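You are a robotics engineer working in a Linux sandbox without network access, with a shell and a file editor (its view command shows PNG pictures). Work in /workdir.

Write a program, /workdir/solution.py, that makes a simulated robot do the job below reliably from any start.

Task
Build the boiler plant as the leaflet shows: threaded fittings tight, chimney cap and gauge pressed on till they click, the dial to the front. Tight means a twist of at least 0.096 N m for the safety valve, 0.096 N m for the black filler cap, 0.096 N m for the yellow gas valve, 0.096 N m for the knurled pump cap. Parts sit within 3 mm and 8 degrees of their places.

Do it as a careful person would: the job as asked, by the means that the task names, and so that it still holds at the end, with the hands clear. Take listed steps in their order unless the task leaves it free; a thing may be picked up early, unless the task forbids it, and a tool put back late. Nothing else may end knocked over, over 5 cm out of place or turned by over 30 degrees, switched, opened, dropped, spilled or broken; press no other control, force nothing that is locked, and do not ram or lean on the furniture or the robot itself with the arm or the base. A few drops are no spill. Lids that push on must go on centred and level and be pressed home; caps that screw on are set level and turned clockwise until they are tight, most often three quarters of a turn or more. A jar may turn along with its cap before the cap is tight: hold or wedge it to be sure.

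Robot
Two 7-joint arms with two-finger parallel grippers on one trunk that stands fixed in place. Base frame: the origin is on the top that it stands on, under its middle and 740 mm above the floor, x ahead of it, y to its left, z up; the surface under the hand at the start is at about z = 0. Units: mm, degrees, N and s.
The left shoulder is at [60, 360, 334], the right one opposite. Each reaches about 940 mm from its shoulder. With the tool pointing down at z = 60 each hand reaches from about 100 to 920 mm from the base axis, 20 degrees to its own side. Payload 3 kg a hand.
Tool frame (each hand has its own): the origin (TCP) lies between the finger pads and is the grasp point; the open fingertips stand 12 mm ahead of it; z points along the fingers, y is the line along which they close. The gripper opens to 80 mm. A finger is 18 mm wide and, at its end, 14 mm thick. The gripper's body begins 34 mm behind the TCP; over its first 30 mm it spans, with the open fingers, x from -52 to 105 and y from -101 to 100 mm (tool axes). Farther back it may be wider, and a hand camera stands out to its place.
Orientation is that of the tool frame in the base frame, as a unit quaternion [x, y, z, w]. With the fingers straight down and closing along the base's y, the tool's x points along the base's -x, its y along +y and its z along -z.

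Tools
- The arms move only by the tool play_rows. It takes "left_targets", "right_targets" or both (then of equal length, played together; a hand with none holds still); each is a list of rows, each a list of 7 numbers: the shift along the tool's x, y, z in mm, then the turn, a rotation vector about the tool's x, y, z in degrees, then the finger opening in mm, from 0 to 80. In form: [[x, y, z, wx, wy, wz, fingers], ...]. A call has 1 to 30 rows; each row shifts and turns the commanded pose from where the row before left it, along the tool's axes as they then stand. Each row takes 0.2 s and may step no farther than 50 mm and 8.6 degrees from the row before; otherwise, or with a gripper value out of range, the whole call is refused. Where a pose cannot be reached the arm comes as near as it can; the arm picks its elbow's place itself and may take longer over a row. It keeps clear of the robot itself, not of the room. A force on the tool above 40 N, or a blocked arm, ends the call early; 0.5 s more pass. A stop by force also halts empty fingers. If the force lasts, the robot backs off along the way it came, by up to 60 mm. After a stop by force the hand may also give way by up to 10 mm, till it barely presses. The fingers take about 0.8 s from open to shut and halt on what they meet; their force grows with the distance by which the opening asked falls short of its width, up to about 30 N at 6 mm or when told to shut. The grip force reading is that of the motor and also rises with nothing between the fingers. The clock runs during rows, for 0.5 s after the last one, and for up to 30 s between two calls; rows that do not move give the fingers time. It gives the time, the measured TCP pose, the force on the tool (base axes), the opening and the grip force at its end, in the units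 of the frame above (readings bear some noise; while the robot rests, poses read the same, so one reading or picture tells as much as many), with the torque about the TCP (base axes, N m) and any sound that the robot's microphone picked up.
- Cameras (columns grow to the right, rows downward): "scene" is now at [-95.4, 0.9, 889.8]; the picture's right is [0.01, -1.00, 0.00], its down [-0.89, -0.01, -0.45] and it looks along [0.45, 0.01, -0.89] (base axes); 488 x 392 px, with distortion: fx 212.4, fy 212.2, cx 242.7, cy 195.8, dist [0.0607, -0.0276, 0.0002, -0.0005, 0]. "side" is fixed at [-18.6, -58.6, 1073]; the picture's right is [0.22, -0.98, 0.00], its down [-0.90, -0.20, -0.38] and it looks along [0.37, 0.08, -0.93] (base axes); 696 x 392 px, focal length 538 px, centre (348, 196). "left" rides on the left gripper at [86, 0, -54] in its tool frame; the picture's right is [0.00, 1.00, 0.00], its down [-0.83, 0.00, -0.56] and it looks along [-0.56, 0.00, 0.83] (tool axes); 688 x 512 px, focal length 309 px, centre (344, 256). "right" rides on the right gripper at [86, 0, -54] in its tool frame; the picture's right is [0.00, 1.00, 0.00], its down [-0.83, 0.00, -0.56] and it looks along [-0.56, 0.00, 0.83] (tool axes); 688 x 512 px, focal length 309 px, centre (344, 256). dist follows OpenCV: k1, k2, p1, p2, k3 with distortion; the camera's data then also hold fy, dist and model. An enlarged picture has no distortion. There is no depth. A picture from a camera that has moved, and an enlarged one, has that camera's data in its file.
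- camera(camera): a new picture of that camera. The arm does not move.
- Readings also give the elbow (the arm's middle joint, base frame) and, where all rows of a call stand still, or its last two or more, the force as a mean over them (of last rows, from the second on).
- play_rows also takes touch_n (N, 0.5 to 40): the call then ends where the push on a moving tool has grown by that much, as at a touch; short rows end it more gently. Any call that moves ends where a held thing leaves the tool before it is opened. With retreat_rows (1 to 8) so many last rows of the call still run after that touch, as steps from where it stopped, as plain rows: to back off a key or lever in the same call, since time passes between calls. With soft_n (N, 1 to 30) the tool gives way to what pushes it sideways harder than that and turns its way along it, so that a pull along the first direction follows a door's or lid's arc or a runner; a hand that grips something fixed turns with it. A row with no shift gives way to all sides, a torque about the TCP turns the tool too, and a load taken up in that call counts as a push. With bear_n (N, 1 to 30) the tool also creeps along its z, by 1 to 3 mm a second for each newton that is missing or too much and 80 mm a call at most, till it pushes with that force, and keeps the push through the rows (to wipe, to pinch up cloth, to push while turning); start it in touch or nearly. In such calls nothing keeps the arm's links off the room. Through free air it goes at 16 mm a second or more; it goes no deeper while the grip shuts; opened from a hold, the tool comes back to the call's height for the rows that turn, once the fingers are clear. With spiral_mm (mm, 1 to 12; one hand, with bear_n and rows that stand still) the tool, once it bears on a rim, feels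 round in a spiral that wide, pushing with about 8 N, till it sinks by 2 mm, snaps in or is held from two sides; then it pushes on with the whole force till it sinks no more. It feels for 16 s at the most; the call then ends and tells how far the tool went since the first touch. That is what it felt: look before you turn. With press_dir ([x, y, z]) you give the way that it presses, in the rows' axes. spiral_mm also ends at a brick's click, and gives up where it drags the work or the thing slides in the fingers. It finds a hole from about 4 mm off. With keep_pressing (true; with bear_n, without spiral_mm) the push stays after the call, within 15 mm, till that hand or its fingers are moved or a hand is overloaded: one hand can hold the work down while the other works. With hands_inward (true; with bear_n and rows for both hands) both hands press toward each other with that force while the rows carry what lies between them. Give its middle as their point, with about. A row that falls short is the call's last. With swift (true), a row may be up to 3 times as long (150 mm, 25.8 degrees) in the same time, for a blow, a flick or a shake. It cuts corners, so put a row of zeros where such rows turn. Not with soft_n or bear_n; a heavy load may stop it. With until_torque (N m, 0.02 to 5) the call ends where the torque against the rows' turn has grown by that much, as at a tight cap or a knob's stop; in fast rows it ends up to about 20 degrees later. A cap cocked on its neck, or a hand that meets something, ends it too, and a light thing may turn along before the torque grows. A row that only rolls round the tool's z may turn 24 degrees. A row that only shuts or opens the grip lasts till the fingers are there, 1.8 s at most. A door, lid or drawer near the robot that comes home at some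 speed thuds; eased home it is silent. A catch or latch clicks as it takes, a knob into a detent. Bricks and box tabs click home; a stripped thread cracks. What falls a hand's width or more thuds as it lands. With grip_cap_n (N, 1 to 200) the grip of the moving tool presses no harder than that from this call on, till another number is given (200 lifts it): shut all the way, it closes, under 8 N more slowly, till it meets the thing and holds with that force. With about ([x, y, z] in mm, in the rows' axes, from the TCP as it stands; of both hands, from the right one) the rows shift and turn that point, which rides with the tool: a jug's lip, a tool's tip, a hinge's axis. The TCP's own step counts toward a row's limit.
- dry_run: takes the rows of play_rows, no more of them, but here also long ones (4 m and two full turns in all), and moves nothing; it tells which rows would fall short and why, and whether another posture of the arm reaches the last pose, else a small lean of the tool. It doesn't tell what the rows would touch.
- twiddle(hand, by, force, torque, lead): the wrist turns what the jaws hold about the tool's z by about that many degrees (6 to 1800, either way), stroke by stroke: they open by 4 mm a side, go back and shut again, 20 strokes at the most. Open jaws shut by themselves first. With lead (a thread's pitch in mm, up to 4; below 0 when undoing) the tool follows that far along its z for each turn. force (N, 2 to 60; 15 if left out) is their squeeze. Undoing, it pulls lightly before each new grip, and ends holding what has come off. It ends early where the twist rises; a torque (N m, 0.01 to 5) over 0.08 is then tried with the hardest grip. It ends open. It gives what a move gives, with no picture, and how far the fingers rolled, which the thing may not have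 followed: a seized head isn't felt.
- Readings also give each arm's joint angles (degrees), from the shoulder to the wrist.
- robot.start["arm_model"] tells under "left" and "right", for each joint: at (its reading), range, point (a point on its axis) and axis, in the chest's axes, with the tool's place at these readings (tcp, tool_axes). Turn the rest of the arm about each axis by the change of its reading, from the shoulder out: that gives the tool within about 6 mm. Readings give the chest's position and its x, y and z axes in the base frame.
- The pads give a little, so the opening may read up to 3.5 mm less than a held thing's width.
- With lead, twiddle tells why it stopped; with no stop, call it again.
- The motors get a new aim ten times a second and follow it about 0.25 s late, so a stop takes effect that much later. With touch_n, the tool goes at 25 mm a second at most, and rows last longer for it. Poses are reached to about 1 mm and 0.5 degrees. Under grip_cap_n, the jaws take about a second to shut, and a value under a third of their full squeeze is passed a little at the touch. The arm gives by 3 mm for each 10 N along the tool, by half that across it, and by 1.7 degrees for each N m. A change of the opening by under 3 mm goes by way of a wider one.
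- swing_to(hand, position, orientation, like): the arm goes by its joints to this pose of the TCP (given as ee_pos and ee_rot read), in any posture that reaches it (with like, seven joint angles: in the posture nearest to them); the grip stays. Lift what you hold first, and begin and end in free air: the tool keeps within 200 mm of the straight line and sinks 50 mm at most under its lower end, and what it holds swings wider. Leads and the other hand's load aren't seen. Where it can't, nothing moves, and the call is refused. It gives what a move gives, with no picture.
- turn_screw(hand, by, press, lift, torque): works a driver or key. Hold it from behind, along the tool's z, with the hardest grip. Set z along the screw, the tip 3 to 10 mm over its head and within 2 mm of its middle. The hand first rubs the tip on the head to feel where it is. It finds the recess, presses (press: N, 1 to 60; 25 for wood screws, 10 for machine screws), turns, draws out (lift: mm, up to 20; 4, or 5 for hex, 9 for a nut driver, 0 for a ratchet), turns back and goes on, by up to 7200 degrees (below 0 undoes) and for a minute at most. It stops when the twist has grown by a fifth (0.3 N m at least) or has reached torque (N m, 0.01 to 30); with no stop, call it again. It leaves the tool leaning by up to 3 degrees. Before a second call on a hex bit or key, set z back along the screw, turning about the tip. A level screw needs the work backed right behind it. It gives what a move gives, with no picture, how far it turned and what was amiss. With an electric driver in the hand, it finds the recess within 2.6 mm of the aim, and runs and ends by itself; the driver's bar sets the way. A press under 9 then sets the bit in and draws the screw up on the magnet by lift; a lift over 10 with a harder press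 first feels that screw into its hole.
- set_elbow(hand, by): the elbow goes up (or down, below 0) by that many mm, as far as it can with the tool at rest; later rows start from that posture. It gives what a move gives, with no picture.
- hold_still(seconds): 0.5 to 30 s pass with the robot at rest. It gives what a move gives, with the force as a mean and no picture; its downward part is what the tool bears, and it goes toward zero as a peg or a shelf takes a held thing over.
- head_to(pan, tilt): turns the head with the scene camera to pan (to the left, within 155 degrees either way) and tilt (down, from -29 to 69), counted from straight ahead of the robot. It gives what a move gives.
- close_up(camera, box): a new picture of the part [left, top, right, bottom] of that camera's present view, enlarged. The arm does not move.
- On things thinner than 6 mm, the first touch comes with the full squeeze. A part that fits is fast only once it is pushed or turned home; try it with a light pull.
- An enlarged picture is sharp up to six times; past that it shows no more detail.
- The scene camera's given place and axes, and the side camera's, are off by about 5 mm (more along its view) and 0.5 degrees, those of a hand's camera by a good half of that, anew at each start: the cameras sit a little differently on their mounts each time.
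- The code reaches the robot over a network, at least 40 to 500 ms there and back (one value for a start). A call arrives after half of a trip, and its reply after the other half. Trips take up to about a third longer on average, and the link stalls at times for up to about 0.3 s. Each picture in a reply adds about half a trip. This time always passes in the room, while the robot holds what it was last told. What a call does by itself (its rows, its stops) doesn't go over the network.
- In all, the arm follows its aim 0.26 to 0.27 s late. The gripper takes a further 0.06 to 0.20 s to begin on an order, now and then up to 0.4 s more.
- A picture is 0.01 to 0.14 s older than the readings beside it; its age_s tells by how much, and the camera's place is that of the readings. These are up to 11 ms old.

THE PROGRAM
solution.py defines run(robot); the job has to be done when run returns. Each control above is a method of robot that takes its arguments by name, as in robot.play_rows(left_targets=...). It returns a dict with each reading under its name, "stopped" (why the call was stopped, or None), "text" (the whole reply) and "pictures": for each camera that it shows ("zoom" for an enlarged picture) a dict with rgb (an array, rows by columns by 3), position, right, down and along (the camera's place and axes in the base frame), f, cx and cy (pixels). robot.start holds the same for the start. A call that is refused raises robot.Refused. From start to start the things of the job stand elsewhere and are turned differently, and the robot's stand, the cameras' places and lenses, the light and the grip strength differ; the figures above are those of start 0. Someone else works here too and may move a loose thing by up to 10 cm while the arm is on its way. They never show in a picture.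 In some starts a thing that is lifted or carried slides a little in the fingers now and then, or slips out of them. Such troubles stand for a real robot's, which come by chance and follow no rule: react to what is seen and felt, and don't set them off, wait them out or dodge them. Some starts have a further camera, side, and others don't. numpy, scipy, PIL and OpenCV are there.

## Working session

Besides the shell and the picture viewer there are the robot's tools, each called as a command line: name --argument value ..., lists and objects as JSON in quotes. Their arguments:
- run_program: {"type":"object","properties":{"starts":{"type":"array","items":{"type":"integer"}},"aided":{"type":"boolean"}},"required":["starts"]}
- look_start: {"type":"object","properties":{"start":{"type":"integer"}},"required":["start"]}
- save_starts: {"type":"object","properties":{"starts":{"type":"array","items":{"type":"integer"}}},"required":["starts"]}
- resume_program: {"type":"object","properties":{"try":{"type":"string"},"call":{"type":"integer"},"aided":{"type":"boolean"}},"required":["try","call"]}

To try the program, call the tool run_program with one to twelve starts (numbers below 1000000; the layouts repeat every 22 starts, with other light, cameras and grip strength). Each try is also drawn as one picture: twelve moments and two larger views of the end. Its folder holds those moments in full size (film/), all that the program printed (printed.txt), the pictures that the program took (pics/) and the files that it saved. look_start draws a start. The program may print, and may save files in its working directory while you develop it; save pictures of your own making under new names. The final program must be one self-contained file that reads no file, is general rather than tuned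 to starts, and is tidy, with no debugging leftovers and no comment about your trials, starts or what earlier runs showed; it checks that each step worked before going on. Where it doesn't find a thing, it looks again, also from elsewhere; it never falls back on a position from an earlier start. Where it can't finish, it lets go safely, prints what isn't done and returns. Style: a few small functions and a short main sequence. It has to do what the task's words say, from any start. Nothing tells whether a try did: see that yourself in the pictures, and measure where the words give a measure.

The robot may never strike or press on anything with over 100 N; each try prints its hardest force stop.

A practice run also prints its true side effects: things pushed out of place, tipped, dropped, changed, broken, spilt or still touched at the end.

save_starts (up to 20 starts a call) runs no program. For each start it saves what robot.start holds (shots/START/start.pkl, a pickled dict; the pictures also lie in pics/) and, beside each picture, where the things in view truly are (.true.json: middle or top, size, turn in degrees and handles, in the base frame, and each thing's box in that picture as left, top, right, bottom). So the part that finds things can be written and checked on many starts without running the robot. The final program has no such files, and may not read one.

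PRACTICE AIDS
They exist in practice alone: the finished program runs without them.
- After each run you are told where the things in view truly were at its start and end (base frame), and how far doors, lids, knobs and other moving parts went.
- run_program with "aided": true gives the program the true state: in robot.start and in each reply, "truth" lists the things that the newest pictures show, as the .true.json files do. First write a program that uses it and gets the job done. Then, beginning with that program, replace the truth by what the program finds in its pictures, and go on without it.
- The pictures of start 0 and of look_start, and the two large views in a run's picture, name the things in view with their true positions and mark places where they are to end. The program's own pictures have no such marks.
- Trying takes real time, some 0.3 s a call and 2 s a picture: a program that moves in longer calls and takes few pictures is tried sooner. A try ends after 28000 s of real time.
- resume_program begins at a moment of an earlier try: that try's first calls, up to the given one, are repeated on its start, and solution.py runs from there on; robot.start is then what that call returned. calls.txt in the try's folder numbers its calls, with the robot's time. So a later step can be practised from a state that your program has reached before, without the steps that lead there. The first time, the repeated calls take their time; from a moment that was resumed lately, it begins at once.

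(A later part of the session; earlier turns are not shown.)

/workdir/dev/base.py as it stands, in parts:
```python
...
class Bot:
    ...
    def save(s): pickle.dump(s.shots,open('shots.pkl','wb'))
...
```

View /workdir/tmp/search44_0.png

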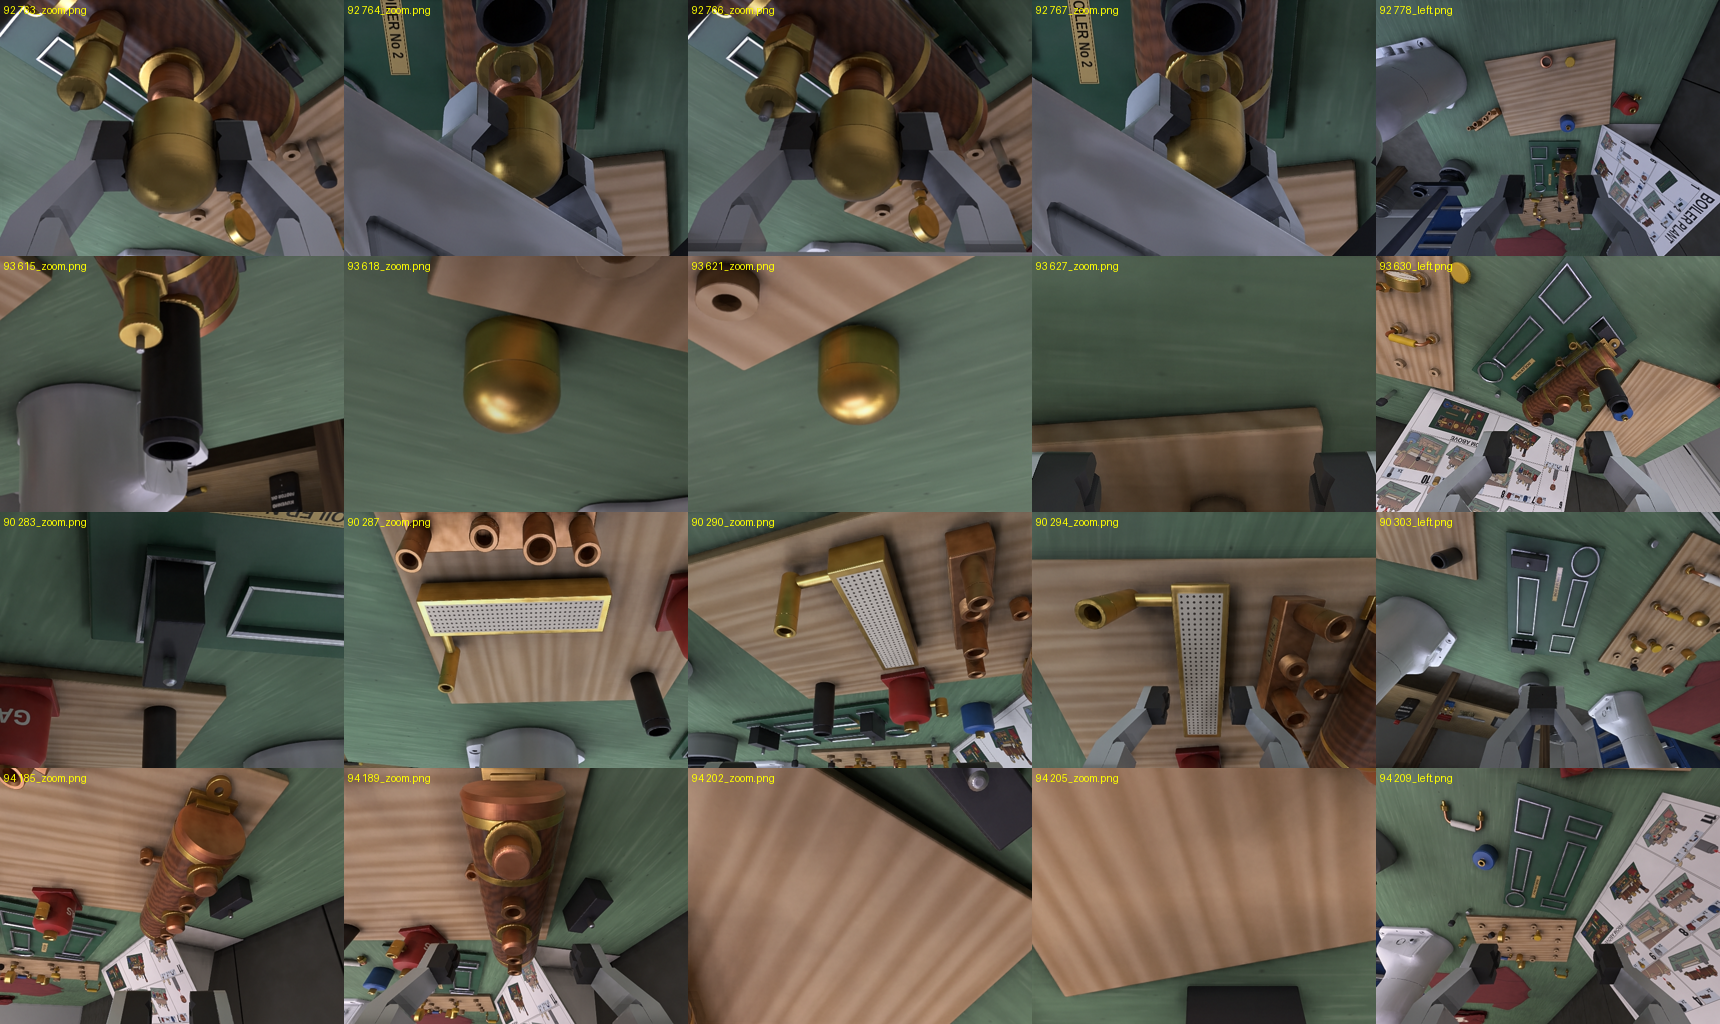

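View /workdir/tmp/search44_1.png

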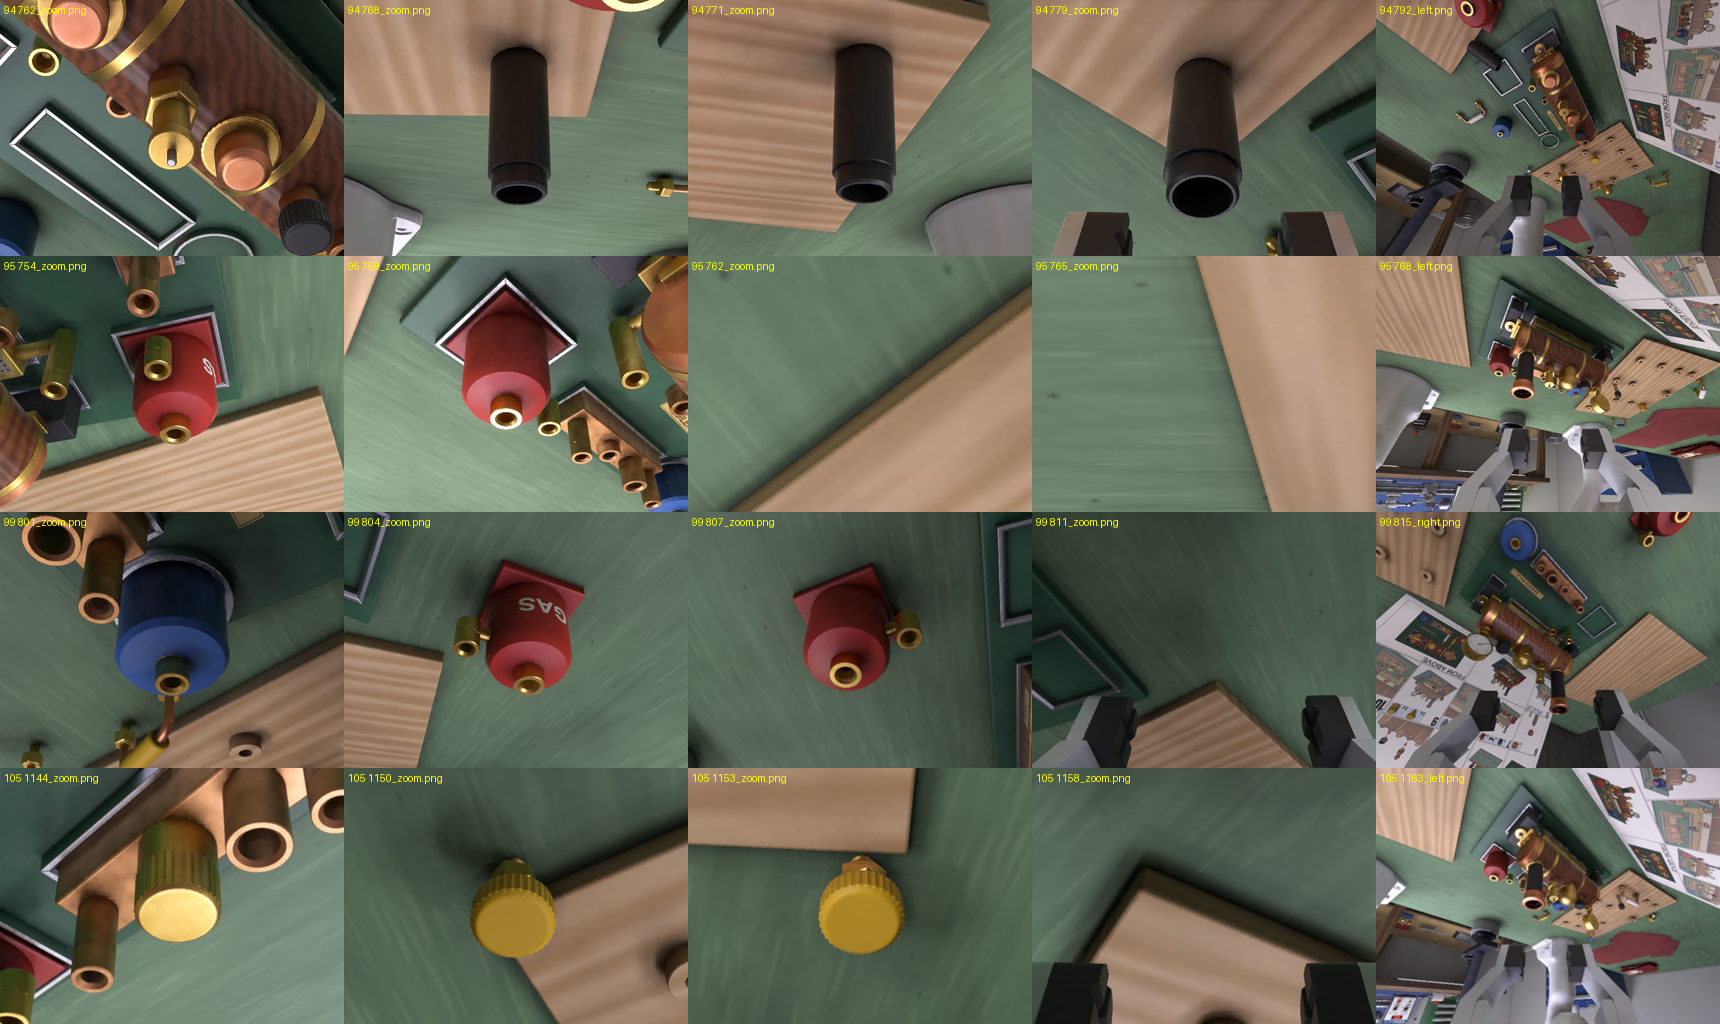

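```bash
cd /workdir; for p in "90 292 335" "94 777 822" "92 765 785"; do set -- $p; echo "== $1"; awk -v a=$2 -v b=$3 '$1>=a && $1<=b' runs/044_start$1/calls.txt | tr '\n' ';'; echo; done
cat > tmp/sheet_search2.py <<'E'
import glob, os
from PIL import Image, ImageDraw
cases=[(90,303),(94,792)]
W,H=344,256
S=Image.new('RGB',(W*5,H*6))
num=lambda f:int(os.path.basename(f).split('_')[0])
for r,(s,n) in enumerate(cases):
    fs=sorted(glob.glob(f'runs/044_start{s}/pics/*.png'),key=num)
    post=[f for f in fs if num(f)>=n][:15]
    for c,f in enumerate(post):
        im=Image.open(f).convert('RGB').resize((W,H))
        ImageDraw.Draw(im).text((4,4),f'{s} {os.path.basename(f)}',fill=(255,255,0))
        S.paste(im,((c%5)*W,(r*3+c//5)*H))
S.save('tmp/search44_2.png')
E
python3 tmp/sheet_search2.py
```

```text
== 90
292 569.9 s dry_run;293 573.4 s play_rows;294 573.8 s close_up;295 574.5 s dry_run;296 581.3 s play_rows;297 584.9 s play_rows;298 585.2 s dry_run;299 585.5 s close_up;300 587.3 s play_rows;301 589.1 s play_rows;302 590.6 s play_rows;303 592.3 s play_rows;304 594.7 s play_rows;305 595.1 s dry_run;306 601.9 s play_rows;307 603.9 s play_rows;308 605.7 s play_rows;309 606.1 s dry_run;310 612.1 s play_rows;311 612.4 s close_up;312 613.0 s close_up;313 613.4 s close_up;314 615.6 s play_rows;315 615.8 s close_up;316 616.2 s close_up;317 622.5 s play_rows;318 624.1 s play_rows;319 626.4 s play_rows;320 627.6 s play_rows;321 629.4 s play_rows;322 629.9 s dry_run;323 633.3 s play_rows;324 633.6 s close_up;325 634.4 s dry_run;326 637.6 s play_rows;327 638.0 s close_up;328 638.7 s dry_run;329 642.9 s play_rows;330 643.1 s close_up;331 643.7 s dry_run;332 648.1 s play_rows;333 648.4 s close_up;334 649.6 s dry_run;335 651.7 s play_rows;
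== 94
777 1463.6 s dry_run;778 1467.7 s play_rows;779 1467.8 s close_up;780 1468.0 s close_up;781 1468.1 s close_up;782 1469.7 s play_rows;783 1469.8 s close_up;784 1470.0 s close_up;785 1474.5 s play_rows;786 1476.0 s play_rows;787 1479.0 s play_rows;788 1480.0 s play_rows;789 1481.8 s play_rows;790 1482.1 s dry_run;791 1485.6 s play_rows;792 1485.7 s close_up;793 1486.0 s dry_run;794 1489.7 s play_rows;795 1489.8 s close_up;796 1490.4 s dry_run;797 1497.1 s play_rows;798 1498.7 s play_rows;799 1498.8 s dry_run;800 1503.8 s play_rows;801 1504.0 s close_up;802 1504.4 s dry_run;803 1507.4 s play_rows;804 1507.5 s close_up;805 1508.6 s dry_run;806 1515.2 s play_rows;807 1517.7 s play_rows;808 1517.9 s dry_run;809 1518.0 s close_up;810 1519.5 s play_rows;811 1521.8 s play_rows;812 1523.3 s play_rows;813 1525.5 s play_rows;814 1525.8 s dry_run;815 1531.2 s play_rows;816 1532.8 s play_rows;817 1533.0 s dry_run;818 1538.1 s play_rows;819 1538.2 s close_up;820 1538.3 s close_up;821 1538.5 s close_up;822 1540.1 s play_rows;
== 92
765 1623.2 s dry_run;766 1626.2 s play_rows;767 1626.4 s camera;768 1626.8 s dry_run;769 1628.7 s play_rows;770 1628.8 s camera;771 1629.2 s dry_run;772 1631.5 s play_rows;773 1631.6 s camera;774 1632.0 s dry_run;775 1637.3 s play_rows;776 1637.4 s camera;777 1637.8 s dry_run;778 1640.5 s play_rows;779 1640.7 s camera;780 1641.0 s dry_run;781 1647.5 s play_rows;782 1647.7 s camera;783 1648.0 s dry_run;784 1650.9 s play_rows;785 1651.1 s camera;
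```

View /workdir/tmp/search44_2.png

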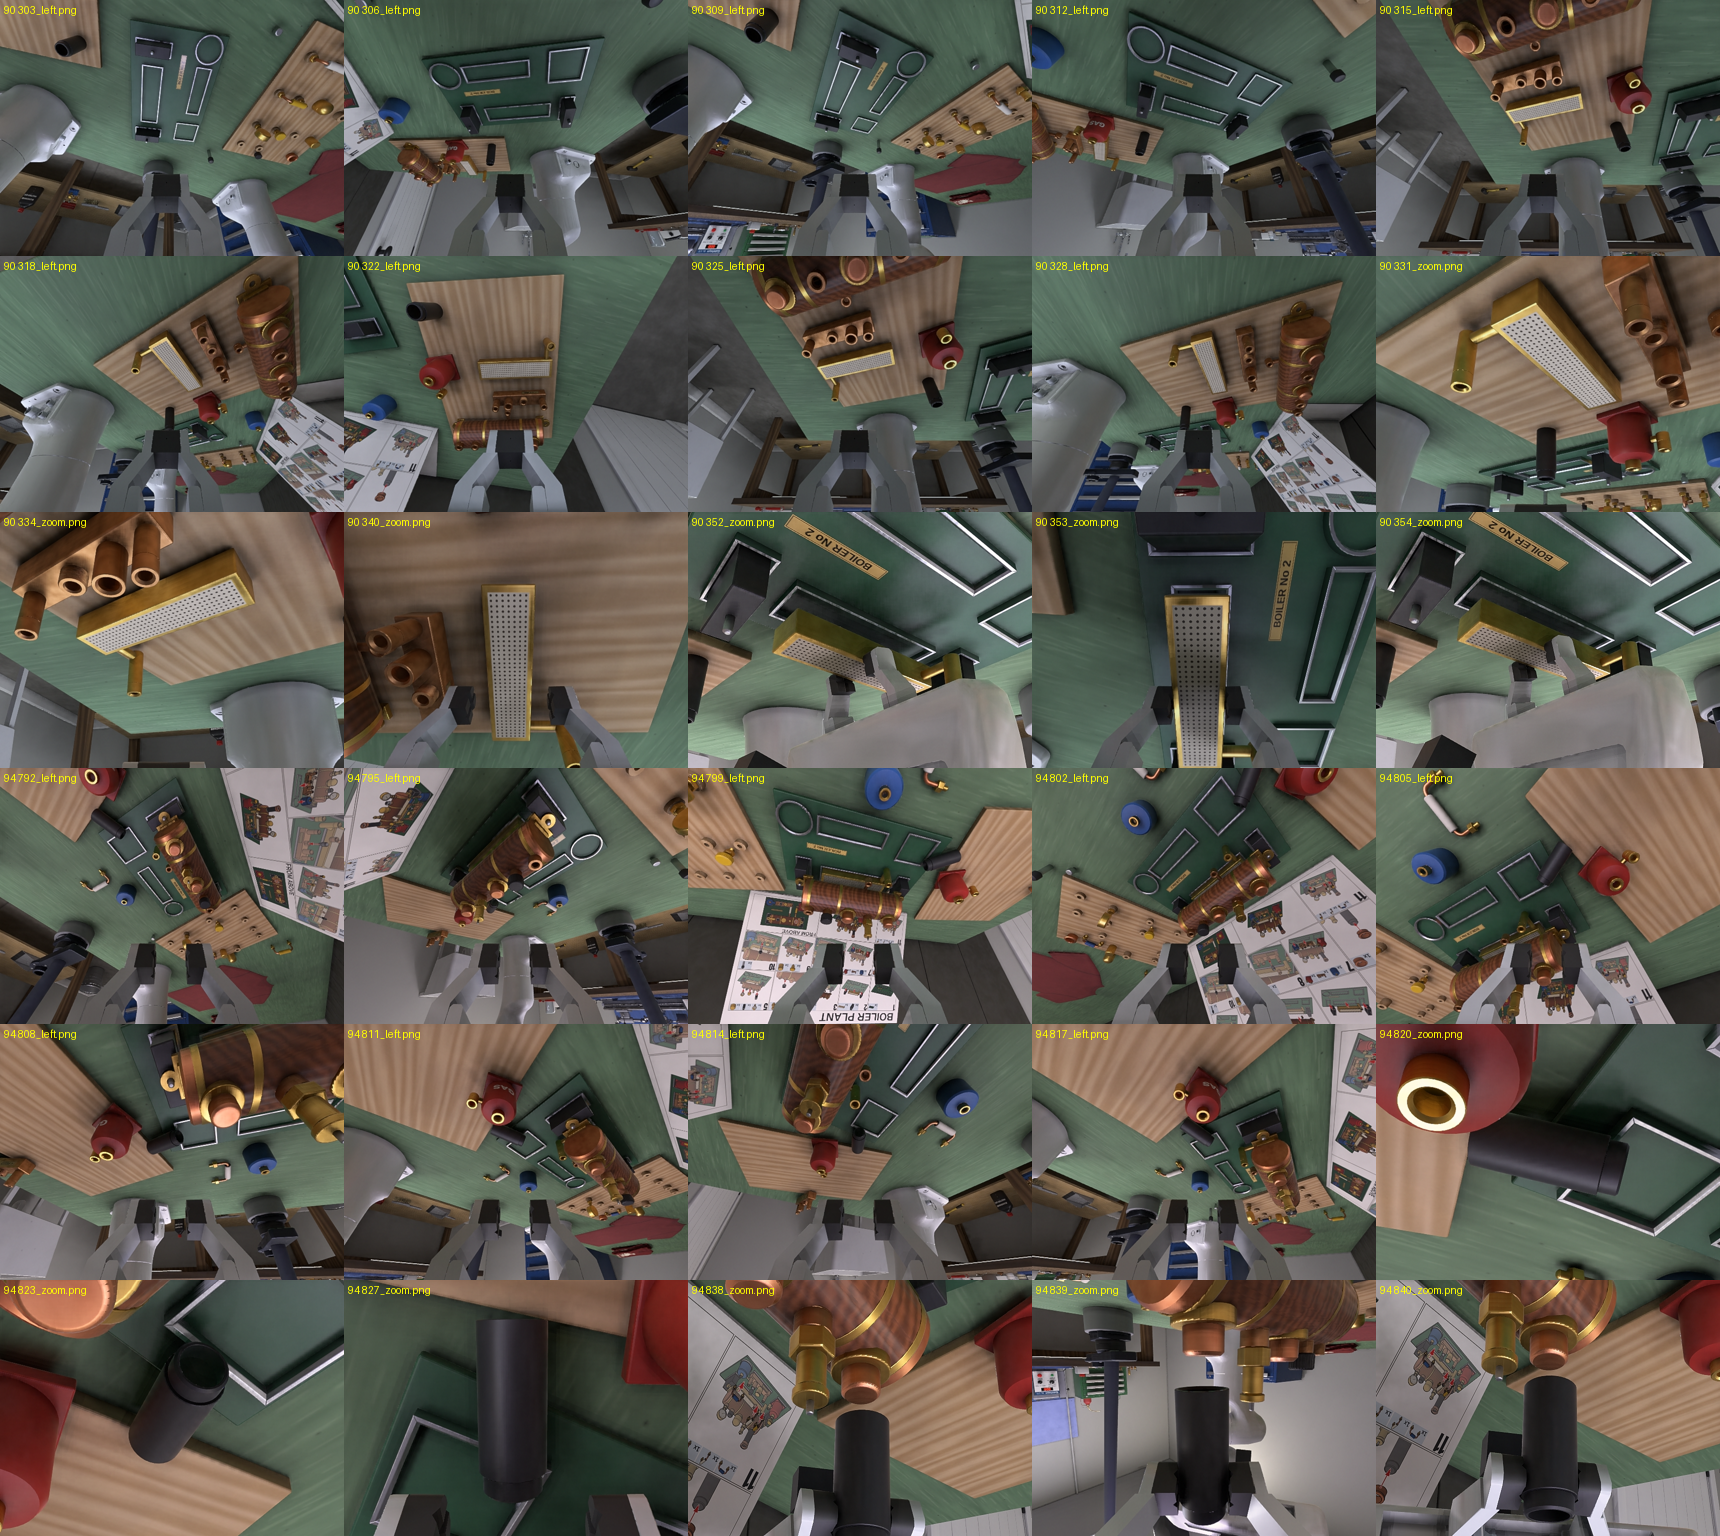

